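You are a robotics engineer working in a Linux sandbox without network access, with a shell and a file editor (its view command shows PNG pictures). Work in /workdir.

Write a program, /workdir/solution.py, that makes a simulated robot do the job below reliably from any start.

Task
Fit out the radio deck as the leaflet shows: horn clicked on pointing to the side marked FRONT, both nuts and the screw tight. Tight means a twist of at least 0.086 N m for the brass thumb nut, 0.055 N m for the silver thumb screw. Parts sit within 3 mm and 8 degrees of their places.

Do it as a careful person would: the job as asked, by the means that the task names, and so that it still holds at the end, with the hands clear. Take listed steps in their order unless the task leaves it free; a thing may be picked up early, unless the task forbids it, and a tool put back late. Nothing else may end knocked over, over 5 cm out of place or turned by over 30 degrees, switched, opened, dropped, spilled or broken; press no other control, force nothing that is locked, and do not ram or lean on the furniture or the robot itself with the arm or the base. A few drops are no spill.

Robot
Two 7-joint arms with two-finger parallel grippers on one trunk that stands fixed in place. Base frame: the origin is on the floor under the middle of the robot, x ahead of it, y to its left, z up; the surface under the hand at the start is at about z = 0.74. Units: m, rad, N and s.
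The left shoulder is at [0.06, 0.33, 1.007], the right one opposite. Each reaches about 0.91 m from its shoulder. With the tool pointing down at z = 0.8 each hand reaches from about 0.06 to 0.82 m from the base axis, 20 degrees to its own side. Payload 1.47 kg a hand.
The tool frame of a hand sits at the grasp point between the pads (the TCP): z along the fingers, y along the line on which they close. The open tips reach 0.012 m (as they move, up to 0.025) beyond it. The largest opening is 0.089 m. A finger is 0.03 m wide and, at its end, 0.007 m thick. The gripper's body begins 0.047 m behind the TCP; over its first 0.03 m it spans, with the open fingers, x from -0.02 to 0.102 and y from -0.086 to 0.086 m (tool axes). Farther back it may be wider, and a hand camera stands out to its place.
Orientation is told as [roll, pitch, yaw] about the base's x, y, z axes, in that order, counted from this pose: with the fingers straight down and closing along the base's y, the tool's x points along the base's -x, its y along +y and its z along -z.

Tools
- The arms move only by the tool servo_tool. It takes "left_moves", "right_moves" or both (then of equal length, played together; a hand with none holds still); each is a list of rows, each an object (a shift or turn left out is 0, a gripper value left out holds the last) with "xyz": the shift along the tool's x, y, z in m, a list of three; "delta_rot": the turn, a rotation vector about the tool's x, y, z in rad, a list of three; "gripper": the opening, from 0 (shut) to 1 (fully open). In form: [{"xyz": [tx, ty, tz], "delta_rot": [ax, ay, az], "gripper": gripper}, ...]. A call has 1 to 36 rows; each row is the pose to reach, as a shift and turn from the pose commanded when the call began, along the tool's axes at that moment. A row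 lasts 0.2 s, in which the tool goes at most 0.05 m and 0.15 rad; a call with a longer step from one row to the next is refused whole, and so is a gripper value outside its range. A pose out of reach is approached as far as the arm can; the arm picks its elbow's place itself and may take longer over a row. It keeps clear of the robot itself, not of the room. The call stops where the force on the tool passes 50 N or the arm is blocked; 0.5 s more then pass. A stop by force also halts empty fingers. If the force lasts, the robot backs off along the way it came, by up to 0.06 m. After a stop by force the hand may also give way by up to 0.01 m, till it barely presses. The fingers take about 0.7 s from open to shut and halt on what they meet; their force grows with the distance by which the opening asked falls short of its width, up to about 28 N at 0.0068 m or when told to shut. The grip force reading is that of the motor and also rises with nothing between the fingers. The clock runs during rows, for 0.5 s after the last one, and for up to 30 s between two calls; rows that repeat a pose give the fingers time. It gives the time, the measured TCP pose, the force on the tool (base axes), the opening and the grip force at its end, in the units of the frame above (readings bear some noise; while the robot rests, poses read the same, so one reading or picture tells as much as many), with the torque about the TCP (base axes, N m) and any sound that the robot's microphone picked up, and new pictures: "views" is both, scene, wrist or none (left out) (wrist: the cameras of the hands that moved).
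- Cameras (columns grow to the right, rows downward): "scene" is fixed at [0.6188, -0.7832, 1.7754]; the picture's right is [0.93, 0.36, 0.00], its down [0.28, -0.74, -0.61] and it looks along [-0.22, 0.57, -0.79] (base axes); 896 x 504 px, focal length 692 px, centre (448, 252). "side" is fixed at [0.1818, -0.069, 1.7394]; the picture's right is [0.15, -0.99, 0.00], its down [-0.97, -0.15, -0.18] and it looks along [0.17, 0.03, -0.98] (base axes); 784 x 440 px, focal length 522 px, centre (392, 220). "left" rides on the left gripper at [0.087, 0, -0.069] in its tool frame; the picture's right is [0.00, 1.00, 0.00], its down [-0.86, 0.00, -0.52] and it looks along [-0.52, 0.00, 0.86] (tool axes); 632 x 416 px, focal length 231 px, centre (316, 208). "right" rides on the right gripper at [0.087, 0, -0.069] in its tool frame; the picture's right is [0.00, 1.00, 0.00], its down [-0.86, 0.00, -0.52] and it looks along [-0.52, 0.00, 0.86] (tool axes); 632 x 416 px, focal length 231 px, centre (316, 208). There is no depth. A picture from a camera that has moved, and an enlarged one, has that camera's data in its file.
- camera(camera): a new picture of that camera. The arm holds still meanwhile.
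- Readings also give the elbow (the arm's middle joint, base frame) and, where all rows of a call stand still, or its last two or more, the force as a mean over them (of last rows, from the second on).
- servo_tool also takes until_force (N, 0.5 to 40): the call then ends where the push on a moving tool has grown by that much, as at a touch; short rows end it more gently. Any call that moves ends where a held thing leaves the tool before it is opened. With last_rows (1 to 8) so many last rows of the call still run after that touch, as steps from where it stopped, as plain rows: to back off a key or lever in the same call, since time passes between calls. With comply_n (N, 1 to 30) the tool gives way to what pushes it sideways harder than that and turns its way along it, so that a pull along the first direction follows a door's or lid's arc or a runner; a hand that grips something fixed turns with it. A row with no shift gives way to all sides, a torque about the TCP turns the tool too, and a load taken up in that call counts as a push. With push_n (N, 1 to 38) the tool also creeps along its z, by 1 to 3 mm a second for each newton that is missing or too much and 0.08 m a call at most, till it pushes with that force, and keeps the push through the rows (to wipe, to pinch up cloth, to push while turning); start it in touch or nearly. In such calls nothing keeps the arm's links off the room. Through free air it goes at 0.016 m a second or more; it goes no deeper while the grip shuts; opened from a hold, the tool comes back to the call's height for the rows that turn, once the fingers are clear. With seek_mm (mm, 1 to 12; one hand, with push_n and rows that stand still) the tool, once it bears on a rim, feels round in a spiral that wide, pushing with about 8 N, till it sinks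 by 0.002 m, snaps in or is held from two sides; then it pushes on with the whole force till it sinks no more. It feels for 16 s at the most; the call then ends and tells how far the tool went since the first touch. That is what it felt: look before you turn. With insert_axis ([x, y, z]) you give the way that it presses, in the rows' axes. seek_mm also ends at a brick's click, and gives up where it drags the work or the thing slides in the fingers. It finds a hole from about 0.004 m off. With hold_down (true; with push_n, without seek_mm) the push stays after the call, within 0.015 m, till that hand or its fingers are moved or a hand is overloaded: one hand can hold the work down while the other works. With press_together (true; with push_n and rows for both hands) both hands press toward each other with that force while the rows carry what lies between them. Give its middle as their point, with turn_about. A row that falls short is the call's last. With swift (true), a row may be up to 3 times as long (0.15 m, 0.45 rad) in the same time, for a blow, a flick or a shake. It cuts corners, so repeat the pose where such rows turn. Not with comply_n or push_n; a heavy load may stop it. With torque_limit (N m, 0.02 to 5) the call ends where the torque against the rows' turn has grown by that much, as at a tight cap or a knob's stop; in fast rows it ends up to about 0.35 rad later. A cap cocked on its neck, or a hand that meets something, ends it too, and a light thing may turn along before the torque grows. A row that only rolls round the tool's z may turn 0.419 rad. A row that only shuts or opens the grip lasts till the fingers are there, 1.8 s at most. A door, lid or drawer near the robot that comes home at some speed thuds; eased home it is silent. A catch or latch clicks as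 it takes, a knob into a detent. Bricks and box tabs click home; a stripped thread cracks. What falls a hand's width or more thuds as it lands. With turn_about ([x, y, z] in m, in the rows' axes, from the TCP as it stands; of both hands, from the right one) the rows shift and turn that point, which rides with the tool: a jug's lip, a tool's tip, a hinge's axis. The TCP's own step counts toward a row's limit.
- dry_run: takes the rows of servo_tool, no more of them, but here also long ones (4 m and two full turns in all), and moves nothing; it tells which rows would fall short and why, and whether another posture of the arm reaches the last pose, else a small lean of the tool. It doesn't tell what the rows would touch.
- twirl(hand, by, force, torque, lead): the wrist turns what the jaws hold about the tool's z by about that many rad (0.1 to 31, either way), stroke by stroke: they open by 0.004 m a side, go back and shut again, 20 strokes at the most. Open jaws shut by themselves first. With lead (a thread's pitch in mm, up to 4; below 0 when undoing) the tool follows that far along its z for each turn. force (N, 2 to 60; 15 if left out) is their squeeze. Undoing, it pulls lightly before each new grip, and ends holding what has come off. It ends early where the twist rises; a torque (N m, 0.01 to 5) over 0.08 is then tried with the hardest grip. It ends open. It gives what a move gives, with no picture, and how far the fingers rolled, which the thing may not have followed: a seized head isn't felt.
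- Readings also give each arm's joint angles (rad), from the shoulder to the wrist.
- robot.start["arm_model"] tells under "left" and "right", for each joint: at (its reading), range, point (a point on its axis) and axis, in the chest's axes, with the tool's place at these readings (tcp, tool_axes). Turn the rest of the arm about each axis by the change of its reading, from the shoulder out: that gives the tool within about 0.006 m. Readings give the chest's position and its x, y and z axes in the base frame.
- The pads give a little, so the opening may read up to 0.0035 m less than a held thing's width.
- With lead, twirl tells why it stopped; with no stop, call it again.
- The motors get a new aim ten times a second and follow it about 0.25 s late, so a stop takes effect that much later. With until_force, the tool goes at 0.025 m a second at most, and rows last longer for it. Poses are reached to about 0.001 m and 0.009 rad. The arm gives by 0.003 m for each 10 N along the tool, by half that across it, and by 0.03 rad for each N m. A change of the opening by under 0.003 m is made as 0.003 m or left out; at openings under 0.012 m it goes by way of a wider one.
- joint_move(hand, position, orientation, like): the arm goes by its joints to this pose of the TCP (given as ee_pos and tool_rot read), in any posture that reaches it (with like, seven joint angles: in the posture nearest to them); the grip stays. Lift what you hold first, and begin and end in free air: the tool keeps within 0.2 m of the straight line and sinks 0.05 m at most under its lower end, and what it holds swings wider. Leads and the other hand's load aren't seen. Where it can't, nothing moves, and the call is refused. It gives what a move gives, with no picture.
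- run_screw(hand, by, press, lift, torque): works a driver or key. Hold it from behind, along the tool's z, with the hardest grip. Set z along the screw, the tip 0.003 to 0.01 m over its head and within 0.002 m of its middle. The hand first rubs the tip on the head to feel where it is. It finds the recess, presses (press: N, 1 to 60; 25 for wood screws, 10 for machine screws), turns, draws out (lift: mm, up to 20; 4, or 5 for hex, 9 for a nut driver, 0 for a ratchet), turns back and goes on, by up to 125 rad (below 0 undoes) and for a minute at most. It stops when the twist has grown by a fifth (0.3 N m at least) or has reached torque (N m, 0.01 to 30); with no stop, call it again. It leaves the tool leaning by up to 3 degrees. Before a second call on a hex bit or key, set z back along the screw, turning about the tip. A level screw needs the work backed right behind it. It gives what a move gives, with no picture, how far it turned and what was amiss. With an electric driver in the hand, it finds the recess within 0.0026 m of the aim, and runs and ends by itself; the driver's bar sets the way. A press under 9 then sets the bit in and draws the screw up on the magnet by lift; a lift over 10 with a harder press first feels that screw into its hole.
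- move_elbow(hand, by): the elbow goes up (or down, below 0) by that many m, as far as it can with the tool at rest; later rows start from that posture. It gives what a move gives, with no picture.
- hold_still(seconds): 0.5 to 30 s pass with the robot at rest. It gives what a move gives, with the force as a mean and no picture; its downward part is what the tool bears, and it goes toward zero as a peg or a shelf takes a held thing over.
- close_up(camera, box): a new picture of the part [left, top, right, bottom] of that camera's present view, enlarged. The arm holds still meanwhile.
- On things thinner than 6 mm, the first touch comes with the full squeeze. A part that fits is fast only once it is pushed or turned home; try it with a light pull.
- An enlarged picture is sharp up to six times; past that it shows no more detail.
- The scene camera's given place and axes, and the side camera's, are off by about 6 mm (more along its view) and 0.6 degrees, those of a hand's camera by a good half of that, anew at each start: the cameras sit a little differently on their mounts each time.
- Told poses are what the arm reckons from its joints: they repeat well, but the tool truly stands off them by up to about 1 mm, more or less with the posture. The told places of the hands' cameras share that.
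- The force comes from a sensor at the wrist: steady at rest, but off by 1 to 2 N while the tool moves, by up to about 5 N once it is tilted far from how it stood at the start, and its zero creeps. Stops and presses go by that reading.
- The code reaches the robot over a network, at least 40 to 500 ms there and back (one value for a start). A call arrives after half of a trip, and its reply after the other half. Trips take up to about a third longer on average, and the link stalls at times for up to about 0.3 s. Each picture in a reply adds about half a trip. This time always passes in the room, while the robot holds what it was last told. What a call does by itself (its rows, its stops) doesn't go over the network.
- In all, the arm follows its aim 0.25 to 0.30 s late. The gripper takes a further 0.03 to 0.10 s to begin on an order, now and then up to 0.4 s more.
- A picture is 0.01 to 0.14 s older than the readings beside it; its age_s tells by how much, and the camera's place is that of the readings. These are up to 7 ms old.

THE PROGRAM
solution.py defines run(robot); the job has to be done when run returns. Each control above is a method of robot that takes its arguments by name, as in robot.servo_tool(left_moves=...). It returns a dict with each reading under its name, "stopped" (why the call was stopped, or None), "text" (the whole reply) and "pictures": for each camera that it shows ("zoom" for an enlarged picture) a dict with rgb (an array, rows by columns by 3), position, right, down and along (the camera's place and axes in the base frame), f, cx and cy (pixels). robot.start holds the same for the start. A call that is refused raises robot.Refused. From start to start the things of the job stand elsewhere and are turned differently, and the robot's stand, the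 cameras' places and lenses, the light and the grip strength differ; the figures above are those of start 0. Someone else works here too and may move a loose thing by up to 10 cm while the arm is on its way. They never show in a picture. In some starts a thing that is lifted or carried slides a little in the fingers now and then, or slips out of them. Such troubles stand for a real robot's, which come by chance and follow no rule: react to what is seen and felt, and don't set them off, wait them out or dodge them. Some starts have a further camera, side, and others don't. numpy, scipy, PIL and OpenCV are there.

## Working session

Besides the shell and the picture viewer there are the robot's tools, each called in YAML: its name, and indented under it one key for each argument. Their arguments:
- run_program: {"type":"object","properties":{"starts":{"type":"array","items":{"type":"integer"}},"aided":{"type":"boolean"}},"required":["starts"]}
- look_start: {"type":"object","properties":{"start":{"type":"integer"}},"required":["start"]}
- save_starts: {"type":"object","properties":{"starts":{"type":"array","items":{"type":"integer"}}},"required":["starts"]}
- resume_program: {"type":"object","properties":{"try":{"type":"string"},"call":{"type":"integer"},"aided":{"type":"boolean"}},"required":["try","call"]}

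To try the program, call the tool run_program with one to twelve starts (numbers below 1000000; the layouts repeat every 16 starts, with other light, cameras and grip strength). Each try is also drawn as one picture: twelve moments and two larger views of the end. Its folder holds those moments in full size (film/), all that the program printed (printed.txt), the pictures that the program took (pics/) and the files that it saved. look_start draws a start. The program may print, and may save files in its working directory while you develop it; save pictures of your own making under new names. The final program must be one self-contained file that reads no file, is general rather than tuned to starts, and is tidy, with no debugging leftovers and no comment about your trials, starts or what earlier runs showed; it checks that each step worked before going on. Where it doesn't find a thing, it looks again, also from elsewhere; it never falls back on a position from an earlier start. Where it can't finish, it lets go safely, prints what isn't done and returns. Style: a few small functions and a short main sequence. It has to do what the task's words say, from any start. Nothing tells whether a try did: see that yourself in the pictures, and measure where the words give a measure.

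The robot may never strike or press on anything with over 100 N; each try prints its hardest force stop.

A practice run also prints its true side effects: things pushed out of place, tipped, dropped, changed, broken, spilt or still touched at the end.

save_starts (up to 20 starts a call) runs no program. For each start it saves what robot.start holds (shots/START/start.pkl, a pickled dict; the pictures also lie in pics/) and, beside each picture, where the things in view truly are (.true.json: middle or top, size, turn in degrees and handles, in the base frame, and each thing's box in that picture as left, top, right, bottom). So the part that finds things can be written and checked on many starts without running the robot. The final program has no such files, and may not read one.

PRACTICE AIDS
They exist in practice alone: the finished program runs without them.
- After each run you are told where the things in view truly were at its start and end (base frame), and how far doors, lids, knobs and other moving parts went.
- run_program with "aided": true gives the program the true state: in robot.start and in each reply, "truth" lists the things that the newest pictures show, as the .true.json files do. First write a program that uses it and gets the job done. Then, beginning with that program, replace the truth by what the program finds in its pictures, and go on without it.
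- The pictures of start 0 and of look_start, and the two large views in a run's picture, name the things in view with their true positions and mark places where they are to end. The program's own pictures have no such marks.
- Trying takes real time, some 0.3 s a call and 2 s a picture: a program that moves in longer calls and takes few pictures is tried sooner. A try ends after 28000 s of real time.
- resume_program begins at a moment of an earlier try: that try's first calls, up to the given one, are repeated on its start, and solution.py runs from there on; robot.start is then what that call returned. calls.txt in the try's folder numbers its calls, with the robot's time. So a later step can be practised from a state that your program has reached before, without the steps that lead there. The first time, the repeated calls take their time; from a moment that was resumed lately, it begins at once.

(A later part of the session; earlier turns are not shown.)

```bash
cd /workdir; cat src/j_carry.py; cat x/r4.py; cat x/full.py; cat x/devlog.py
```

```text
# ---------------------------------------------------------------- taking, carrying and lining up

def backed(T, by):
    return T @ pose((0, 0, -by))


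def above(part, tool):
    """The tool pose drawn back from a grasp until the finger tips are well clear of the part."""
    return backed(tool, tip_reach(0.02) - apply(inv(tool) @ part.pose, part.shape.points)[:, 2].min() + 0.016)


def viewpoint(hand, relief, part, tool, opening):
    """The pose over a grasp to look from; more upright where the camera would be too low to judge distance."""
    points = np.vstack([finger_points(opening), body_points(opening)])
    for share in (1, 0.7, 0.4) if tool[2, 0] < -0.3 else ():
        T = above(part, turned(tool, share * swing(tool[:3, 2], -UP), part.place))
        if hand.strain(T) < 2 and relief.gap(relief.near, T, points) > 6 * MM:
            return T
    return above(part, tool)


def descend(hand, goal):
    """Goes down to a pose, staying a little higher if it touches just short of it. Tells whether it got near enough."""
    if not hand.straight(goal, 0.004, until_force=6) and norm(hand.tool[:3, 3] - goal[:3, 3]) < 3 * MM:
        hand.straight(raised(goal, max(0, hand.tool[2, 3] - goal[2, 3]) + 0.7 * MM))
    return abs((inv(hand.read_pose()) @ goal)[2, 3]) < 2 * MM


def draw_out(job, part):
    """Pinches a part that is hemmed in wherever the fingers get at it, and draws it toward the open."""
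    hand, stand, opening, way = rough_plan(job.hands, job.relief(without=part), part)
    bring_out(job, hand, job.relief())
    travel(hand, above(part, stand), job.relief(), opening=opening)
    if descend(hand, stand):
        hand.grip(0)
        hand.straight(pose(way) @ hand.tool, 0.003, until_force=8)
        hand.grip(hand.width + ROOM_TO_TAKE)
    hand.straight(above(part, hand.tool), 0.008)
    part.pose = pose(way) @ part.pose
    recognise(job, part, hand, part.place)


def approach(job, part):
    """Brings a hand over the part, looking again until it lies where the plan has it."""
    for _ in range(7):
        if part.pose is None:
            search(job, [part], job.hand.tool[:3, 3])
        if part.pose is None:
            raise Trouble("it is nowhere to be seen")
        choice = plan(job.hands, job.relief(without=part), part)
        if choice is None:
            draw_out(job, part)
            continue
        hand, grasp, goal, seated = choice
        planned, relief, opening = part.pose, job.relief(), part.widths[grasp] + ROOM_TO_TAKE
        bring_out(job, hand, relief)
        travel(hand, viewpoint(hand, relief, part, planned @ part.grasps[grasp], opening), relief, opening=opening)
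        recognise(job, part, hand, part.place)
        if part.pose is not None and np.less(part.offset(part.pose, planned), (0.004, 0.1)).all():
            part.pose = part.like(part.pose, planned)
            return choice
    raise Trouble("no hand gets at it")


def take(hand, part, grasp):
    """Goes down round the part, shuts the fingers and lifts it."""
    tool = part.pose @ part.grasps[grasp]
    start = above(part, tool)
    glide(hand, [start] * 2)
    if descend(hand, tool):
        short = inv(hand.read_pose()) @ tool
        hand.grip(0)
        if -0.004 < hand.width - part.widths[grasp] < 0.003:
            part.grasp, hand.gripped = grasp, hand.width
            part.held = pose(short[:3, 3] * (1, 0, 1), turn_of(short) * Y) @ inv(part.grasps[grasp])
            return lift(hand, part, 0.025)
        hand.grip(part.widths[grasp] + ROOM_TO_TAKE)
    part.misses.append(tool)
    hand.straight(start)
    raise Trouble("the fingers did not get round it")


def lift(hand, part, by):
    """Lifts the held part, or lets it go where it holds on to something."""
    if not hand.straight(raised(hand.tool, by), 0.005, until_force=8):
        let_go(hand, part)
        raise Trouble("it does not come loose")


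def end_on(hand, part):
    """Whether the camera looks along the axis of a round part in the fingers, and so can't tell how deep it sits."""
    ray = unit(apply(part.held, part.middle) - hand.mount[:3, 3])
    return part.round and abs(ray @ part.held[:3, 2]) > 0.93


def refit(part, picture, guess, spread, slides, axes=np.eye(3)):
    """A part's pose near a guess, and the share of its edges found. A poor fit is begun again from other guesses."""
    def fit_from(start):
        T, found = fit_pose(part.shape, picture, start, spread, slides, axes)
        return T, found.mean(), found.sum()
    first = fit_from(guess)
    others = [turned(guess, by * axis, guess[:3, 3]) for axis in axes.T for by in (-0.3, -0.15, 0.15, 0.3)]
    others += [raised(guess, by * MM) for by in (-3, -6, -9)]
    fits = [fit_from(start) for start in others if first[1] < 0.85 and not part.round]
    return max([first] + [fit for fit in fits if fit[1] > first[1] + 0.08 and fit[2] > first[2]], key=lambda fit: fit[1])[:2]


def see_held(hand, part, fresh=False):
    """Finds how the part sits in the fingers: freshly taken, or where it has slid to. Tells whether it was made out."""
    picture = hand.picture(apply(hand.tool @ part.held, part.middle), part.radius + 0.005)
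    part.pose = guess = hand.tool @ part.held
    axes, spread = hand.tool[:3, :3], (0.002, 0.0004, 0.001, 0.01, 0.08, 0.02)
    if end_on(hand, part):
        axes, spread = guess[:3, :3], (0.002, 0.002, 0.00001, 0.0005, 0.0005, 0.001)
    elif not fresh:
        axes, spread = pose(turn=swing(axes[:, 2], -UP))[:3, :3] @ axes, (0.001, 0.0004, 0.004, 0.01, 0.08, 0.02)
    T, share = refit(part, picture, guess, spread, (5, 2), axes)
    now, before = (picture.project(apply(each, part.shape.points)) for each in (part.like(T, guess), guess))
    moved = norm(now - before).max() * norm(part.place - picture.camera[:3, 3]) / picture.f
    if share > 0.5 and (fresh or moved > 0.3 * MM):
        part.pose = part.like(T, guess)
        part.held = inv(hand.tool) @ part.pose
    return share > 0.5


def check_held(hand, part, fresh=False):
    if not see_held(hand, part, fresh):
        raise Trouble("it is not in the fingers as it should be")


def see_deck(job, hand, point):
    """Anchors the hand afresh to the deck round a point."""
    picture = job.screen(hand.picture(point, 0.05), DECK)
    for slack, slides in ((1, (4, 2)), (4, (16, 6, 3))):
        spread = (0.002 * slack, 0.002 * slack, 0.0005, 0.001, 0.001, 0.01 * slack)
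        deck, found = fit_pose(DECK, picture, np.eye(4), spread, slides)
        if found.mean() > 0.55:
            return hand.anchor(deck)


def carry(job, hand, part, goal, margin=0.012):
    travel(hand, goal @ inv(part.held), job.relief(without=part), apply(part.held, part.shape.points[::5]), margin)


def line_up(job, hand, part, goal, tries):
    """Brings the held part to a pose over the deck, by eye."""
    for _ in range(tries):
        check_held(hand, part)
        see_deck(job, hand, goal[:3, 3])
        now = hand.tool @ part.held
        by = inv(now) @ part.like(goal, now)
        off = norm(apply(by, part.shape.points) - part.shape.points).max()
        if off < 0.6 * MM:
            return
        gain = 1 if off > 2 * MM else 0.6
        hand.straight(now @ pose(gain * by[:3, 3], gain * turn_of(by)) @ inv(part.held), 0.005)


def let_go(hand, part, room=ROOM_TO_LEAVE):
    part.pose, part.held, hand.gripped = hand.read_pose() @ part.held, None, 0
    hand.grip(hand.width + room)
    hand.straight(above(part, hand.tool), 0.008)


def set_down(job, hand, part, goal, margin=0.012):
    carry(job, hand, part, raised(goal, margin), margin)
    see_held(hand, part)
    hand.straight(raised(part.like(goal, part.pose), -0.004) @ inv(part.held), 0.002, until_force=3)
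    let_go(hand, part, ROOM_TO_TAKE)


def fetch(job, part):
    """Gets the part into a grasp that suits its seat, setting it down on the way if need be."""
    for _ in range(5):
        hand, grasp, goal, seated = approach(job, part)
        take(hand, part, grasp)
        check_held(hand, part, fresh=True)
        if seated:
            return hand, goal
        set_down(job, hand, part, goal)
    raise Trouble("no grasp was found that suits its seat")


def gauge(hand, part):
    """Touches the horn beside its hole with the screw's tip, to learn how far the screw stands out of the fingers."""
    start = hand.tool
    hand.straight(pose(-3.8 * MM * Y) @ start)
    if hand.straight(raised(hand.tool, -0.016), 0.0015, until_force=2):
        raise Trouble("its tip does not meet the horn")
    tip = hand.read_pose() @ part.held
    part.held = inv(hand.read_pose()) @ raised(tip, part.entry - tip[2, 3])
    hand.straight(raised(hand.tool, 0.003))


def insert(job, hand, part, seat):
    """Lowers the held part into its seat. Where it catches, the hand gives way sideways, feels round, and looks again."""
    def height():
        return (hand.read_pose() @ part.held)[2, 3]
    ready = raised(seat, part.entry + 1 * MM - seat[2, 3])
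    over = pose(part.lead_in) @ ready
    carry(job, hand, part, over)
    for _ in range(3):
        line_up(job, hand, part, over, 1)
        if end_on(hand, part):
            gauge(hand, part)
        line_up(job, hand, part, ready, 4)
        hand.straight(raised(hand.tool, seat[2, 3] - height() - 1.5 * MM), 0.002, until_force=3)
        hand.press(5, comply_n=1)
        if height() > part.inside:
            hand.press(5, seek_mm=2)
        check_held(hand, part)
        if height() < part.inside:
            return
        lift(hand, part, over[2, 3] - height())
    raise Trouble("it does not go in")


def measure(job, hand, part, level):
    """Looks for a part in its seat, at a level or as high as it was let go. Returns its pose, or None."""
    seat = part.like(part.seat, part.pose)
    see_deck(job, hand, seat[:3, 3])
    picture = job.screen(hand.picture(apply(seat, part.middle), part.radius + 0.009), part)
    tilt, yaws = (0.1, (0, -0.2, 0.2)) if level > part.home and not part.round else (0.02, (0,))
    guesses = [raised(seat, z - seat[2, 3]) @ flat(0, 0, 0, yaw) for z in {level, part.level} for yaw in yaws]
    T, share = max((refit(part, picture, guess, (0.001, 0.001, 0.003, tilt, tilt, 0.1), (4, 2)) for guess in guesses),
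                   key=lambda fit: fit[1])
    return T if share > (0.55 if likeness(part.shape, picture, T) > 0.15 else 0.8) else None


def step_round(job, hand, part):
    """Brings the hand upright over a part's seat, with the camera on another side."""
    yaw, top = yaw_of(hand.tool @ DOWN), max(apply(T, part.shape.points)[:, 2].max() for T in (part.seat, part.pose))
    views = [flat(*part.seat[:2, 3], top + 0.04, yaw + turn) @ DOWN for turn in (-1.0, 1.0)]
    travel(hand, min(views, key=hand.strain), job.relief(), margin=0.008)
_ptf=point_to_front
def point_to_front(job,horn):
    measure(job,job.hand,horn,horn.level)
    for k in (-1,1):
        pass
    _ptf(job,horn)
_lg=let_go
def let_go(hand,part,*a):
    if part.name=='horn' and norm((part.pose-part.seat)[:2,3])<.004 and part.pose[2,3]<.06:
        hand.twist(TURN[0],0)
    _lg(hand,part,*a)
TURN=[0]
def run(robot):
    import traceback
    out=_sys.stdout; _sys.stdout=open('full.txt','w',buffering=1); res=[]
    try:
        job=Job(robot); servo,clamp,_,_,horn,screw,pack=job.parts
        TURN[0]=[.2,-.2,.5,-.5][int(abs(robot.start['left_ee_pos'][0])*1e4)%4]
        find_deck(job)
        for hand in job.hands: calibrate(job,hand)
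        search(job,job.parts,job.hand.tool[:3,3]); fit(job,servo); aim_at_spline(job,servo,horn); snap('to_horn')
        fit(job,horn,click_on)
    except Exception: traceback.print_exc(file=_sys.stdout); res.append('EXC')
    finally:
        _sys.stdout.close(); _sys.stdout=out; dump(); L=open('full.txt').read().split('SNAP to_horn')[-1].split('\n')
        print(TURN,res,' / '.join(l if l.startswith('horn:') else l.split('r[')[1].split('|')[0]+l.split('yaw')[-1] for l in L if l.startswith(('measure','horn:')) and 'r[' in l or l.startswith('horn:')))
_run=run; _fit=fit
def fit(job,part,*a):
    snap('to_'+part.name.split()[0]); _fit(job,part,*a)
_sr=search
def search(job,parts,near):
    _sr(job,parts,near)
    for q in parts: tell(job.hand,q,'found')
def run(robot):
    import io,traceback
    t0=_time.time(); out=_sys.stdout; _sys.stdout=open('full.txt','w',buffering=1)
    try: _run(robot)
    except Exception: traceback.print_exc(file=_sys.stdout)
    finally:
        _sys.stdout.close(); _sys.stdout=out; dump()
        L=open('full.txt').read().split('\n'); names=tuple(q.name+':' for q in JOB[0].parts)+('Stopped','Traceback')
        print('; '.join(l[:90] for l in L if l.startswith(names))[:700],'| done',sum(q.done for q in JOB[0].parts),'real %.0f'%(_time.time()-t0))

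import os as _os, pickle as _pk, sys as _sys, time as _time
np.set_printoptions(precision=4,suppress=True,linewidth=200)
LOG=[]
_pi=Picture.__init__
def _pinit(self,data,frame=np.eye(4)): _pi(self,data,frame); self.data=data
Picture.__init__=_pinit
_hp=Hand.picture
def _hpic(self,point=None,radius=None,tag=None):
    p=_hp(self,point,radius)
    d=dict(p.data); _os.makedirs('lp',exist_ok=True); d['rgb']=f'lp/{len(LOG)}.png'; cv2.imwrite(d['rgb'],p.rgb)
    d.update(tag=tag or _sys._getframe(1).f_code.co_name,hand=self.side,grip_width=self.width,joints=self.read('joint angles'),fix=self.fix.copy(),mount=self.mount.copy(),base=self.base.copy(),tool=self.tool.copy(),truth=getattr(self.robot,'truth',None),call=self.robot.n,fits=[],
             parts=[(q.name,q.pose,q.seated) for q in JOB[0].parts] if JOB else None)
    p.ix=len(LOG); LOG.append(d); return p
Hand.picture=_hpic
JOB=[]
_ji=Job.__init__
def _jinit(self,robot):
    _ji(self,robot if isinstance(robot,Spy) else Spy(robot)); JOB.append(self)
Job.__init__=_jinit
def shape_name(shape):
    for q in JOB[0].parts:
        if q.shape is shape: return q.name
    return 'deck' if shape is DECK else 'finger' if shape is FINGER else '?'
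_fe=fit_edges
def fit_edges(views,seen_at,spread,slides,**kw):
    x,share=_fe(views,seen_at,spread,slides,**kw)
    for (shape,p),T in zip(views,seen_at(x)):
        if hasattr(p,'ix'): LOG[p.ix]['fits'].append((shape_name(shape),T,share.mean()))
    return x,share
class Spy:
    def __init__(s,r): s._r=r; s.start=r.start; s.Refused=r.Refused; s.truth=r.start.get('truth'); s.n=0; s.t=0
    def __getattr__(s,k):
        f=getattr(s._r,k)
        def g(**kw):
            r=f(**kw); s.n+=1; s.t=r.get('time',s.t)
            if 'truth' in r: s.truth=r['truth']
            if 'heard' in r.get('text',''): print(f'   [{s.n}]',[l for l in r['text'].split('\n') if 'heard' in l])
            if (r.get('stopped') and 'as much as was asked' not in r['stopped'] and 'it sank' not in r['stopped'] and 'torque grew' not in r['stopped'] and k!='twirl'): print(f'   [{s.n} t{s.t}] {k} stopped={r.get("stopped")}')
            return r
        return g
def dump():
    _pk.dump(LOG,open('log.pkl','wb'))
def snap(name):
    j=JOB[0]
    _pk.dump(dict(n=j.hands[0].robot.n,hands=[{k:v for k,v in h.__dict__.items() if k not in('robot','reply')} for h in j.hands],parts=[(q.pose,q.seated,dict(held=q.held,grasp=q.grasp,seat=q.seat)) for q in j.parts]),open(f'snap_{name}.pkl','wb'))
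    print('SNAP',name,'call',j.hands[0].robot.n)
def state(h,t=''):
    print(t,f'[{h.robot.n}] t',h.reply['time'],'p',(h.tool[:3,3]*1e3).round(1),'F',h.read('force'),'T',h.read('ft_torque'),'w',h.width,h.read('grip_force'),'q',h.read('joint angles').round(2),'roll',round(h.present_roll(),2),h.reply['stopped'] or '')
def truths(h,key):
    th=h.robot.truth; th=th if isinstance(th,list) else th['things']
    return [t for t in th if key in t['name']]
KEY={'servo':'new steer','clamp':'servo clamp','nut':'thumb nut','horn':'servo horn','screw':'thumb screw','pack':'hard pack'}
def restore(robot,path):
    s=_pk.load(open('/workdir/runs/'+path,'rb')); job=Job.__new__(Job); spy=Spy(robot); spy.n=s['n']; job.hands=[]; job.parts=make_parts(); JOB.append(job)
    for d in s['hands']:
        h=Hand.__new__(Hand); h.drift=np.zeros(3); h.gripped=0; h.__dict__.update(d); h.robot=spy; h.reply=robot.start; job.hands.append(h)
    for q,v in zip(job.parts,s['parts']):
        q.pose,q.seated=v[:2]
        if len(v)>2: q.__dict__.update(v[2])
    job.looks=[0,1]; job.hand=min(job.hands,key=lambda h:h.parked)
    return job
def show(T): return f"{(T[:3,3]*1e3).round(2)} r{np.degrees(turn_of(T)).round(1)}"
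def tell(h,part,t=''):
    th=truths(h,KEY[part.name.split()[-1]]); o=f'{t} [{h.robot.n}] {part.name} est '+(show(part.pose) if part.pose is not None else 'None')
    if th and part.pose is not None:
        x=min(th,key=lambda x:norm(apply(h.base,x['centre'])-part.place)); o+=f" | true-est {((apply(h.base,x['centre'])-part.place)*1e3).round(1)} yaw {wrap(np.radians(x['yaw'])+yaw_of(h.base))*57.3:.0f} tilt {x['tilt']}"
    print(o+f' #{len(LOG)-1}')


def short(h): return ' | '.join(l for l in h.reply['text'].split('\n') if not l.startswith(('left','right','chest','time'))).replace("the force on the tool changed by as much as was asked; the commanded pose now lies on the row's line, as far along as the tool got",'touch').replace('; the commanded pose is now the measured one','')
def brief(h,t=''):
    q=[q for q in JOB[0].parts if q.held is not None]; T=h.read_pose()
    print(t,f'[{h.robot.n}] t',h.reply['time'],('part' if q else 'tool'),((T@q[0].held if q else T)[:3,3]*1e3).round(1),'F',h.read('force'),'T',h.read('ft_torque'),'w',h.width,short(h)[:200])
_fo=Hand.follow
def _follow(self,poses,opening=None,**o):
    r=_fo(self,poses,opening,**o)
    if o and VERBOSE and ('torque_limit' not in o or not r or abs(self.read('ft_torque')[2])>.07): brief(self,'    '+','.join(k for k in o if k!='insert_axis'))
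    return r
Hand.follow=_follow
_ca=Hand.call
def _call(self,control,**a):
    r=_ca(self,control,**a)
    if control!='move_elbow' and VERBOSE: brief(self,'    '+control)
    return r
Hand.call=_call
VERBOSE=1

_ms=measure
def measure(job,hand,part,level):
    r=_ms(job,hand,part,level); old=part.pose; part.pose=r; tell(hand,part,'measure'); part.pose=old; return r
_tk=take
def take(hand,part,grasp):
    tell(hand,part,f'take {hand.side} lean{np.degrees(angle((part.pose@part.grasps[grasp])[:3,2],-UP)):.0f} spot{PAD_SPOTS[grasp%len(PAD_SPOTS)]*1e3}'); _tk(hand,part,grasp)
```

```bash
cd /workdir; cat src/e_hand.py; cat src/c_models.py; cat src/i_find.py | sed -n 1,182p
```

```text
# ---------------------------------------------------------------- one arm with its gripper and camera

FULL_OPENING = 0.0887
GIVE = 0.0005  # m for each N of push
DOWN = pose(turn=(0, np.pi, 0))
UPPER_ARM, FOREARM, WRIST_OFFSET, WRIST_TO_TCP = 0.2977, 0.3511, 0.076, 0.247


class Trouble(Exception):
    """A step did not work; the message says what was seen or felt."""


class Hand:
    """Its poses are in the world, which is the deck's frame once the deck is found; base is the robot's pose there."""

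    def __init__(self, robot, side):
        self.robot, self.side, self.reply = robot, side, robot.start
        self.sign = 1 if side == "left" else -1
        self.base, self.fix, self.drift = np.eye(4), np.eye(4), np.zeros(3)
        self.root = np.add(robot.start["chest position"], robot.start["arm_model"][side]["point"][0])
        self.tool = self.read_pose()
        picture = Picture(robot.start["pictures"][side])
        self.lens = picture.f, picture.centre, picture.size
        self.mount = inv(self.tool) @ picture.told
        self.parked, self.gripped = False, 0

    def read(self, name):
        return np.array(self.reply[f"{self.side}_{name}"], float)

    def read_pose(self):
        turn = Rotation.from_euler("xyz", self.read("tool_rot")).as_rotvec()
        return self.base @ pose(self.read("ee_pos") + self.drift, turn) @ DOWN

    @property
    def width(self):
        return float(self.read("grip_width"))

    @property
    def shoulder(self):
        return apply(self.base, self.root)

    def anchor(self, deck):
        """Moves the world's origin to where this hand's camera saw the deck."""
        self.base, self.tool = inv(deck) @ self.base, inv(deck) @ self.tool

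    def posture(self, at, axis):
        """With the elbow up: the span from shoulder to wrist, the wrist's bend, and where its roll is zero."""
        top = at - WRIST_TO_TCP * axis - self.shoulder
        forearm = unit(top)
        for _ in range(4):
            zero = unit(forearm - dot(forearm, axis)[..., None] * axis)
            wrist = top - WRIST_OFFSET * zero
            span, out = norm(wrist), unit(wrist)
            cosine = (FOREARM ** 2 + span ** 2 - UPPER_ARM ** 2) / (2 * FOREARM * span)
            droop = 0.22 + np.arccos(np.clip(cosine, -1, 1))[..., None]
            forearm = np.cos(droop) * out - np.sin(droop) * unit(UP - out[..., 2:] * out)
        return span, angle(forearm, axis), zero

    def roll(self, T):
        zero = self.posture(T[..., :3, 3], T[..., :3, 2])[2]
        return np.arctan2(dot(T[..., :3, 1], zero), dot(T[..., :3, 0], zero))

    def rolled(self, at, axis, roll):
        """The tool pose at a place, pointing along axis, with the last joint at about that angle."""
        zero = self.posture(at, axis)[2]
        x = np.cos(roll) * zero - np.sin(roll) * np.cross(axis, zero)
        T = pose(at)
        T[:3, :3] = np.c_[x, np.cross(axis, x), axis]
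        return T

    def present_roll(self):
        joint = self.sign * self.read("joint angles")[6]
        return joint + wrap(self.roll(self.tool) - joint)

    def strain(self, T):
        """How awkward tool poses are for this arm; infinite where they are out of reach."""
        span, bend, _ = self.posture(T[..., :3, 3], T[..., :3, 2])
        roll = abs(self.roll(T))
        across = -self.sign * apply(inv(self.base), T[..., :3, 3] - WRIST_TO_TCP * T[..., :3, 2])[..., 1]
        beyond = np.maximum(0, [40 * (span - 0.615), 4 * (0.28 - span), 2 * (roll - 2.3), 2 * (0.8 - bend),
                                2 * (bend - 2.0), 3 * across]).sum(0)
        within = (0.2 < span) & (span < 0.641) & (0.5 < bend) & (bend < 2.5) & (roll < 2.8) & (across < 0.25)
        return np.where(within, 0.5 * span + 0.02 * roll + beyond, np.inf)

    def call(self, control, **arguments):
        """Any control other than rows that moves this arm."""
        self.reply = getattr(self.robot, control)(hand=self.side, **arguments)
        self.tool = self.read_pose()
        return self.reply

    def is_at(self, T):
        told = self.read_pose()
        return norm(T[:3, 3] - told[:3, 3]) < 3.5 * MM and norm(turn_of(inv(T) @ told)) < 0.03

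    def raise_elbow(self):
        """The elbow wanders sideways on long moves; it goes back up once it leans over."""
        out = unit(self.tool[:3, 3] - WRIST_TO_TCP * self.tool[:3, 2] - self.shoulder)
        elbow = apply(self.base, self.read("elbow")) - self.shoulder
        if abs(elbow @ unit(np.cross(out, UP))) > 0.07:
            self.call("move_elbow", by=0.3)

    def follow(self, poses, opening=None, **options):
        """Goes through tool poses, one to a row. Tells whether it got through without a stop."""
        while poses:
            poses = between(self.tool, poses[0], 0.04)[:-1] + poses
            steps = [inv(self.tool) @ T for T in poses[:36]]
            rows = [{"xyz": T[:3, 3].tolist(), "delta_rot": turn_of(T).tolist()} for T in steps]
            if opening is not None:
                rows[0]["gripper"] = float(min(1, opening / FULL_OPENING))
            self.reply = self.robot.servo_tool(**{f"{self.side}_moves": rows}, **options)
            aim, poses = poses[len(steps) - 1], poses[36:]
            there = self.is_at(aim) and not self.reply["stopped"] and "push_n" not in options
            self.tool = aim if there else self.read_pose()
            if self.width < self.gripped - 3 * MM:
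                self.gripped = 0
                raise Trouble("it slipped in the fingers")
            if self.reply["stopped"]:
                return False
        return True

    def leg(self, goal):
        """Poses from here straight to goal, with the last joint kept within its range and the wrist kept bent."""
        a, first, last = self.tool, self.present_roll(), self.roll(goal)
        shift, lean = goal[:3, 3] - a[:3, 3], goal[:3, 2] - a[:3, 2]
        t = np.linspace(0, 1, int(max(norm(shift) / 0.02, abs(last - first) / 0.09, norm(lean) / 0.05)) + 2)[:, None]
        places, inward = a[:3, 3] + t * shift, unit((self.shoulder - goal[:3, 3]) * (1, 1, 0))
        for bow in (0, 0.2, 0.4, 0.6):
            axes = unit(a[:3, 2] + t * lean + 4 * t * (1 - t) * bow * inward)
            bends = self.posture(places, axes)[1]
            if bends.min() > min(0.6, bends[0], bends[-1]) - 0.05:
                break
        return [self.rolled(*each) for each in zip(places, axes, first + t[:, 0] * (last - first))]

    def jump(self, goal):
        """Goes to a pose by the joints, into the usual posture."""
        T = inv(self.base) @ goal @ inv(DOWN)
        self.call("joint_move", position=(T[:3, 3] - self.drift).tolist(),
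                  orientation=Rotation.from_matrix(T[:3, :3]).as_euler("xyz").tolist(),
                  like=[0.5, 0.2, 0.1, 2.2, 0, 0.9, float(self.sign * self.roll(goal))])

    def straight(self, goal, step=0.02, **options):
        return self.follow(between(self.tool, goal, step), **options)

    def press(self, force, rows=10, **feel):
        """Pushes straight down with a force, then takes the strain off the arm again."""
        if self.follow([self.tool] * rows, push_n=force, insert_axis=(-self.tool[2, :3]).tolist(), **feel):
            text = self.reply["text"]
            self.follow([raised(self.tool, GIVE * force)] * 2)
            self.tool = self.read_pose()
            return text
        return self.reply["text"]

    def twist(self, by, opening, **options):
        """Sets the fingers, then turns the last joint alone."""
        turns = np.linspace(0, by, int(abs(by) / 0.2) + 2)
        return self.follow([self.tool @ flat(0, 0, 0, a) for a in turns], opening, **options)

    def grip(self, opening):
        self.follow([self.tool] * 3, opening=opening)

    def picture(self, point=None, radius=None):
        """The camera's whole view, or a close-up of a ball round a point. It also tells the tool's exact pose."""
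        if point is None:
            data = self.robot.camera(camera=self.side)["pictures"][self.side]
        else:
            f, centre, size = self.lens
            local = apply(inv(self.tool @ self.mount @ self.fix), point)
            depth = max(local[2], 0.03)
            half = size / 2 * np.clip(2 * f * radius * norm(local) / depth ** 2 / size[1], 1 / 6, 1)
            middle = np.clip(f * local[:2] / depth + centre, half, size - half)
            box = np.r_[middle - half, middle + half].round().astype(int).tolist()
            data = self.robot.close_up(camera=self.side, box=box)["pictures"]["zoom"]
        picture = Picture(data, self.base)
        self.tool = picture.told @ inv(self.mount)
        self.drift = apply(inv(self.base), self.tool[:3, 3]) - self.read("ee_pos")
        picture.camera = picture.told @ self.fix
        picture.screens = [(FINGER, self.tool @ T, 0.8 * MM) for T in finger_poses(self.width)]
        return picture


def deck_shape():
    """x runs from the servo's well to the tray; FRONT is on the side of -y."""
    s = Shape(1.3)
    s.box(-100, 100, -40, 40, 2, 11.1, foot=False)
    s.box(-96.1, 94.1, -29.9, 29.9, 11.1, 14.2, foot=False)
    s.outline(rectangle(-70.7, -25.7, -39.7, -30.7), 11.2)
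    s.box(-9.2, -6.8, -26.7, 26.7, 14.3, 28.5, foot=False)
    s.box(91.7, 94.1, -26.7, 26.7, 14.3, 28.5, foot=False)
    s.solid(rectangle(-6.8, 91.7, -24.3, 24.3), 14.3, 17.8)
    for d in (-1, 1):
        s.box(*sorted((-48 + d * 21.1, -48 + d * 28.4)), -13.55, 13.55, 14.3, 42, foot=False)
        s.box(*sorted((-48 + d * 28.4, -48 + d * 41.15)), -13.55, 13.55, 14.3, 44.2, foot=False)
        s.box(-69.1, -26.9, *sorted((d * 11.85, d * 13.55)), 14.3, 30, foot=False)
        s.box(-9.2, 94.1, *sorted((d * 24.3, d * 26.7)), 14.3, 28.5, foot=False)
        s.cylinder(-48 + d * 35, 0, 2.08, 44.2, 55, foot=False, top=False)
        s.ring(-91.3, d * 26.1, 0.95, 16.5)
        s.ring(-17.9, d * 26.1, 0.95, 16.5)
    return s


def servo_shape():
    s = Shape(0.9)
    s.box(-20.1, 20.1, -9.85, 9.85, 0.3, 37.5)
    s.cylinder(-10, 0, 6.9, 37.5, 39.4, foot=False)
    s.cylinder(-10, 0, 2.8, 39.4, 44.2, foot=False)
    s.ring(-10, 0, 1.3, 44.2)
    s.solid(circle(0, 0, 3.2, 0)[:, :2], 37.5, 44.2)  # the fingers must keep out of here
    s.outline(rectangle(-20.1, 20.1, -9.85, 9.85), 6.7)
    s.outline(rectangle(-20.1, 20.1, -9.85, 9.85), 24.8)
    for d in (-1, 1):
        s.box(*sorted((d * 20.1, d * 27.35)), -9.3, 9.3, 26.3, 28.5)
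        s.ring(d * 24.07, -5, 2.25, 28.7)
        s.ring(d * 24.07, 5, 2.25, 28.7)
    s.mark("grey", grid([0, 8, 16], [-6, 0, 6], [0.3, 37.5]), grid([-14, 0, 14], [-9.85, 9.85], [31, 35]))
    s.mark("yellow", circle(-10, 0, 2.1, 44.2), circle(-10, 0, 2.8, 42))
    return s


def clamp_shape():
    s = Shape(1.0)
    for d in (-1, 1):
        s.solid(rectangle(*sorted((d * 20.9, d * 42.1)), -15, 15), 0.15, 4.85)
        s.solid(rectangle(-42.1, 42.1, *sorted((d * 10.57, d * 15))), 0.15, 4.85)
        for z in (0.15, 4.85):
            s.ring(d * 35.1, 0, 2.58, z)
    for z in (0.15, 4.85):
        s.outline(rectangle(-42.1, 42.1, -15, 15), z)
        s.outline(rectangle(-20.9, 20.9, -10.57, 10.57), z)
    s.mark("blue", grid([-38, -27, 27, 38], [-10, 10], [0.15, 4.85]), grid([-10, 10], [-12.8, 12.8], [0.15, 4.85]))
    return s


def nut_shape():
    s = Shape(0.5)
    s.cylinder(0, 0, 7.02, 0, 9)
    s.ring(0, 0, 2.17, 0)
    s.ring(0, 0, 2.17, 9)
    s.mark("yellow", circle(0, 0, 4.6, 0), circle(0, 0, 4.6, 9), circle(0, 0, 7.02, 4.5))
    return s


def horn_shape():
    s = Shape(0.6)
    s.cylinder(0, 0, 7.05, 0.2, 7.5)
    s.prism([(-3.5, -28.8), (3.5, -28.8), (5.28, -3), (-5.28, -3)], 2.4, 7.3)
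    s.ring(0, 0, 1.62, 7.5)
    s.ring(0, -19.04, 1.45, 7.3)
    s.ring(0, -24.57, 1.45, 7.3)
    s.mark("red", circle(0, 0, 5.3, 7.5), circle(0, 0, 7.05, 4), grid([-2.7, 2.7], [-10, -15, -22], [2.4, 7.3]))
    return s


def screw_shape():
    s = Shape(0.45)
    s.cylinder(0, 0, 6.3, 10.7, 18.6)
    s.cylinder(0, 0, 5.77, 18.6, 19.1, foot=False)
    s.cylinder(0, 0, 3.5, 7.5, 10.7, top=False)
    s.cylinder(0, 0, 1.2, 0.2, 7.5, top=False)
    s.mark("grey", circle(0, 0, 4.5, 19.1), circle(0, 0, 4.9, 10.7), circle(0, 0, 6.3, 15), circle(0, 0, 1.2, 3, 6))
    return s


def pack_shape():
    s = Shape(1.3)
    s.box(-47.8, 47.8, -23.35, 23.35, 0.3, 24.5)
    s.line((-47.8, 9, 24.5), (47.8, 9, 24.5))
    s.ring(42.1, 1.8, 2.7, 24.5)
    s.ring(42.1, -13.3, 2.7, 24.5)
    along = [-40, -30, -10, 10, 30, 40]
    s.mark("yellow", grid(along, [11.5, 21], [24.5]), grid(along, [-15, 0, 15], [0.3]), grid(along, [-23.35, 23.35], [12]))
    s.mark("grey", grid(along[:-1], [-20, -12, 5], [24.5]))
    return s


def finger_shape():
    """x across the finger, y up from its tip, z outward from the face of its pad."""
    s = Shape(0.7)
    pad, plate = rounded(14.6, 1.25, 36), rounded(15.6, 0, 38)
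    s.solid(pad, 0.2, 2.3)
    s.solid(plate, 2.3, 7.3)
    s.solid(rounded(8.2, 6, 50), 7.3, 14)
    for corners, z in ((pad, 0.2), (plate, 7.3)):
        s.path([(-corners[3, 0], 27), *corners[12:], *corners[:4], (corners[3, 0], 27)], z)
    s.line((14.7, 0.9, 2.3), (14.7, 0.9, 7.3))
    return s


def tip_reach(width):
    """How far the finger tips lie beyond the TCP at an opening; they swing on links of 55 mm."""
    return np.sqrt(0.055 ** 2 - (width / 2 - 0.0089) ** 2) - 0.0304


def finger_poses(width):
    return [flat(0, 0, 0, side) @ pose((0, width / 2, tip_reach(width)), (-np.pi / 2, 0, 0)) for side in (0, np.pi)]


def board_shape():
    """The board under the deck, with the rests of the clamp and the horn, and the screw's holder."""
    s = Shape(5.0)
    s.box(-301, 301, -111, 111, -10, 0)
    s.box(-246.5, -240.5, 22.5, 68.5, 0, 8)
    s.box(-192, -186, 22.5, 68.5, 0, 8)
    s.box(-141, -129, 36.5, 42.5, 0, 2.5)
    s.cylinder(-135, 62, 2.5, 0, 3)
    s.box(138, 142, -52, -48, 0, 1.5)
    for side in (-1, 1):
        s.box(*sorted((140 + 2.4 * side, 140 + 6 * side)), -55, -45, 0, 9)
        s.box(135, 145, *sorted((2.4 * side - 50, 6 * side - 50)), 0, 9)
    return s


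def holder_shape():
    s = Shape(5.0)
    s.cylinder(140, -50, 6.1, 0, 9)
    return s


DECK, BOARD, HOLDER, FINGER = deck_shape(), board_shape(), holder_shape(), finger_shape()


# ---------------------------------------------------------------- finding the parts

LOOKOUTS = [(0, (-0.165, -0.04), 0.36, Y), (1, (0.165, -0.04), 0.36, Y), (0, (-0.04, -0.07), 0.3, Y + X),
            (1, (0.04, -0.07), 0.3, Y - X), (0, (-0.24, -0.1), 0.27, Y - X), (1, (0.25, -0.1), 0.27, Y + X)]
FAIR_SHARE, GOOD_SHARE = 0.63, 0.8


def tint(rgb, colour):
    """How much (0 to 1) pixels are of a colour."""
    r, g, b = np.moveaxis(np.log(rgb + 10.0), -1, 0)
    ruddy, golden = r - g, g - b
    margin = {"grey": 0.2 - np.maximum(abs(ruddy), 0.8 * abs(golden)), "red": ruddy - 0.7, "blue": -0.3 - golden,
              "yellow": 0.7 * np.minimum(golden - np.maximum(0.5, 0.33 + 1.3 * ruddy), 0.4 + 2 * ruddy)}[colour]
    return np.clip(0.5 + 6 * margin, 0, 1)


def likeness(shape, picture, T):
    """How well (0 to 1) the worst of a shape's colours shows where it should. Glare counts as half."""
    shares, eye = [], apply(inv(T), picture.camera[:3, 3])
    for colour, marks in shape.marks.items():
        points = apply(T, marks[shape.depth(eye, marks) == 0])
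        uv = picture.project(points[~picture.screened(points)])
        if picture.inside(uv).sum() > 2:
            rgb = sample(picture.smooth, uv[None, picture.inside(uv)])
            shares.append(np.maximum(tint(rgb, colour), 0.5 * (rgb[..., :2].min(-1) > 230)).mean())
    return min(shares, default=0)


def stands_out(image, size):
    """What is left of an image when all patches wider than size are taken away."""
    return cv2.morphologyEx(image.astype(np.float32), cv2.MORPH_TOPHAT, np.ones((size, size)))


def paint(part, rgb):
    """How much each cell (1 mm) of a plan of the table has of the look that sets this part apart."""
    light = rgb.max(-1) / np.median(rgb.max(-1))
    if part.name == "servo":
        return stands_out(tint(rgb, "grey") * (light < 0.65), 58)
    if part.name == "screw":
        return stands_out(tint(rgb, "grey") * (light > 0.65), 21)
    if part.round:
        return stands_out(np.log((rgb[..., 1] + 6) / (rgb[..., 2] + 6)), 19) * tint(rgb, "yellow")
    return tint(rgb, next(iter(part.shape.marks)))


def sightings(job, part, picture, on_deck, count=4):
    """The places where a picture shows a patch of the part's look and size, the likeliest first."""
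    points = np.moveaxis(np.mgrid[-0.35:0.35:MM, -0.19:0.135:MM], 0, -1)
    points = np.dstack([points, np.full(points.shape[:2], part.middle[2])])
    uv, heed = picture.project(points), np.ones(picture.rgb.shape[:2], np.float32)
    for shape, T, _ in job.screen(picture, part).screens:
        outline = cv2.convexHull(picture.project(apply(T, shape.points)).astype(np.int32))
        cv2.fillConvexPoly(heed, outline, 0.3 * (on_deck and shape is DECK and part.name != "servo"))
    look = paint(part, sample(picture.smooth, uv)) * sample(cv2.erode(heed, np.ones((3, 3))), uv) * picture.inside(uv)
    score = cv2.GaussianBlur(look, (0, 0), 0.5 * part.radius / MM, borderType=cv2.BORDER_CONSTANT)
    peaks = (score == ndimage.maximum_filter(score, int(1.5 * part.radius / MM))) & (score > 0.06)
    return [np.average(points, (0, 1), look * (norm(points - peak) < 1.3 * part.radius) + 1e-9)
            for peak in points[peaks][np.argsort(-score[peaks])[:count]]]


def settled(part, T, picture, relief):
    """A fitted pose put right by the knowledge that the part lies on something."""
    T = part.twins(T)[0]
    up = max((sign * rest[2, :3] for rest in part.rests for sign in (1, -1)), key=lambda up: up @ T[2, :3])
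    if angle(up, T[2, :3]) < (0.14 if part.round else 0.05):
        T = turned(T, swing(T[:3, :3] @ up, UP), apply(T, part.middle))
    gap, ray = relief.gap(relief.low, T, part.shape.points), apply(T, part.middle) - picture.camera[:3, 3]
    return pose(-gap * ray / ray[2]) @ T if -15 * MM < gap < 4 * MM else T


def slid(part, picture, T, reach):
    """A pose shifted across the view, by up to reach, onto the picture's edges, and how well it lies there."""
    _, uv, normals = visible_edges(part.shape, picture, inv(picture.camera) @ T)
    if len(uv) < 30:
        return 0, T
    middle = apply(T, part.middle)
    shift, score = best_slide(picture, uv, normals, reach * picture.f / norm(middle - picture.camera[:3, 3]))
    T = pose(picture.at_height(picture.project(middle) + shift, middle[2]) - middle) @ T
    return score * (1 + likeness(part.shape, picture, T)), T


def tipped(part, picture, T):
    """Tips, turns and lifts a guess step by step while it lies better on the picture's edges."""
    reach = 0.001 + 0.1 * part.radius
    score, T = slid(part, picture, T, reach)
    for _ in range(6):
        middle = apply(T, part.middle)
        ray = unit(middle - picture.camera[:3, 3])
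        steps = [turned(T, sign * turn, middle) for sign in (1, -1) for turn in (0.13 * X, 0.13 * Y, 0.05 * UP)]
        steps += [pose(sign * 0.006 * ray) @ T for sign in (1, -1) if not part.round]
        better, step = max((slid(part, picture, step, reach) for step in steps), key=lambda pair: pair[0])
        if better < 1.01 * score:
            break
        score, T = better, step
    return T


def grounds(part, relief, place):
    """The planes that the part may lie on near a place: the level ones, and ramps up whatever step is there."""
    ticks = np.linspace(-0.9, 0.9, 21) * part.radius
    offsets = grid(ticks, ticks, [0])
    around = relief.exact[relief.cells(place + offsets)]
    around = np.minimum(around, np.median(around) + 0.01)
    levels = [pose(z * UP) for z in np.unique(np.round(np.percentile(around, [0, 50, 100]), 3))]
    tip = unit(np.cross((around - around.mean()) @ offsets, UP))
    return levels, [pose((around.min() + around.max()) / 2 * UP, steep * tip) for steep in (0.15, 0.3) if len(levels) > 1]


def guesses(part, picture, place, planes, rests, reach):
    """The part laid down near a place in every way, each slid onto the picture's edges; the best few."""
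    tried, best = [], []
    for plane, rest in product(planes, rests):
        for yaw in [0] if part.round and abs(rest[2, 2]) > 0.7 else np.radians(np.arange(0, 360, 8)):
            T = plane @ flat(0, 0, 0, yaw) @ rest
            middle = apply(T, part.middle)
            tried.append(slid(part, picture, pose(picture.at_height(picture.project(place), middle[2]) - middle) @ T, reach))
    for _, T in sorted(tried, key=lambda pair: -pair[0]):
        if len(best) < 5 and all(part.offset(T, other)[1] > 0.3 or abs(T - other)[2, 3] > 5 * MM for other in best):
            best.append(T)
    return best


def trials(part, picture, relief, place, reach):
    """Batches of guesses, from the likely to the unlikely."""
    if part.pose is not None:
        yield [slid(part, picture, part.pose, reach)[1]]
    levels, ramps = grounds(part, relief, place)
    usual = 2 if part.name == "screw" else 1
    for planes, rests in ((levels, part.rests[:usual]), (ramps, part.rests[:usual]), (levels, part.rests[usual:])):
        yield guesses(part, picture, place, planes, rests, reach)


def judge(part, picture, relief, guess, slack):
    """Fits a guess. Gives what speaks for the outcome, the share of its edges that were found, and its pose."""
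    T, found = fit_pose(part.shape, picture, guess, (0.005, 0.005, 0.004 * slack, 0.1 * slack, 0.1 * slack, 0.15), (3,))
    like, gap = likeness(part.shape, picture, T), relief.gap(relief.low, T, part.shape.points)
    expected = part.pose is not None and np.less(part.offset(T, part.pose), (0.005, 0.3)).all()
    odd = int(T[2, 2] < (-0.7 if part.name == "screw" else 0.7)) + int(relief.exact[relief.cells(T[:3, 3])] > 0.01)
    doubt = 0.06 * slack + 0.15 * odd + min(0.25, 30 * max(0, abs(gap) - 2 * MM))
    trust = 1 if expected else 1 - doubt * min(1, 230 / len(found))
    if found.mean() * trust < FAIR_SHARE or len(found) < 40 or like < (0.05 if expected else 0.25):
        return 0, 0, None
    return (found.sum() - 0.7 * (~found).sum()) * (1 + like) * (1 - doubt + 0.2 * expected), found.mean(), T


def recognise(job, part, hand, place):
    """Takes a close-up of a place and sets the part's pose from it, or to None where the part is not there."""
    relief, reach = job.relief(without=part), 0.004 + 0.4 * part.radius
    picture = job.screen(hand.picture(place, part.radius + reach), part)
    picture.screens.append((HOLDER, np.eye(4), 0))
    best = 0, 0, None
    for batch in trials(part, picture, relief, place, reach):
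        fits = [judge(part, picture, relief, T, 0.1) for T in batch]
        fits += [judge(part, picture, relief, tipped(part, picture, T), 1) for T in batch[:3]]
        best = max([best] + fits, key=lambda fit: fit[0])
        if best[1] > GOOD_SHARE:
            break
    if best[2] is not None and not part.round:
        flips = [best[2] @ pose(part.middle, np.pi * axis) @ pose(-part.middle) for axis in (X, Y, UP)]
        best = max([best] + [judge(part, picture, relief, T, 1) for T in flips], key=lambda fit: fit[0])
    part.pose = None if best[2] is None else settled(part, best[2], picture, relief)


def search(job, parts, near):
    """Looks for the parts from one lookout after another until all are found, from fresh and near ones first."""
    def effort(k):
        return job.looks.count(k) + 8 * norm(near[:2] - LOOKOUTS[k][1]) + (k > 1)
    for k in sorted(range(len(LOOKOUTS)), key=effort):
        if any(part.pose is None for part in parts):
            side, spot, height, ahead = LOOKOUTS[k]
            hand, spot, relief = job.hands[side], np.array([*spot, 0]), job.relief()
            job.looks.append(k)
            bring_out(job, hand, relief)
            travel(hand, overlook(hand, spot, height, ahead), relief, margin=0.05, opening=FULL_OPENING)
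            picture = hand.picture(spot, 0.52 * height)
            for part in sorted(parts, key=lambda part: -part.radius):
                for place in sightings(job, part, picture, job.looks.count(k) > 1) if part.pose is None else []:
                    recognise(job, part, hand, place)
                    if part.pose is not None:
                        break
```

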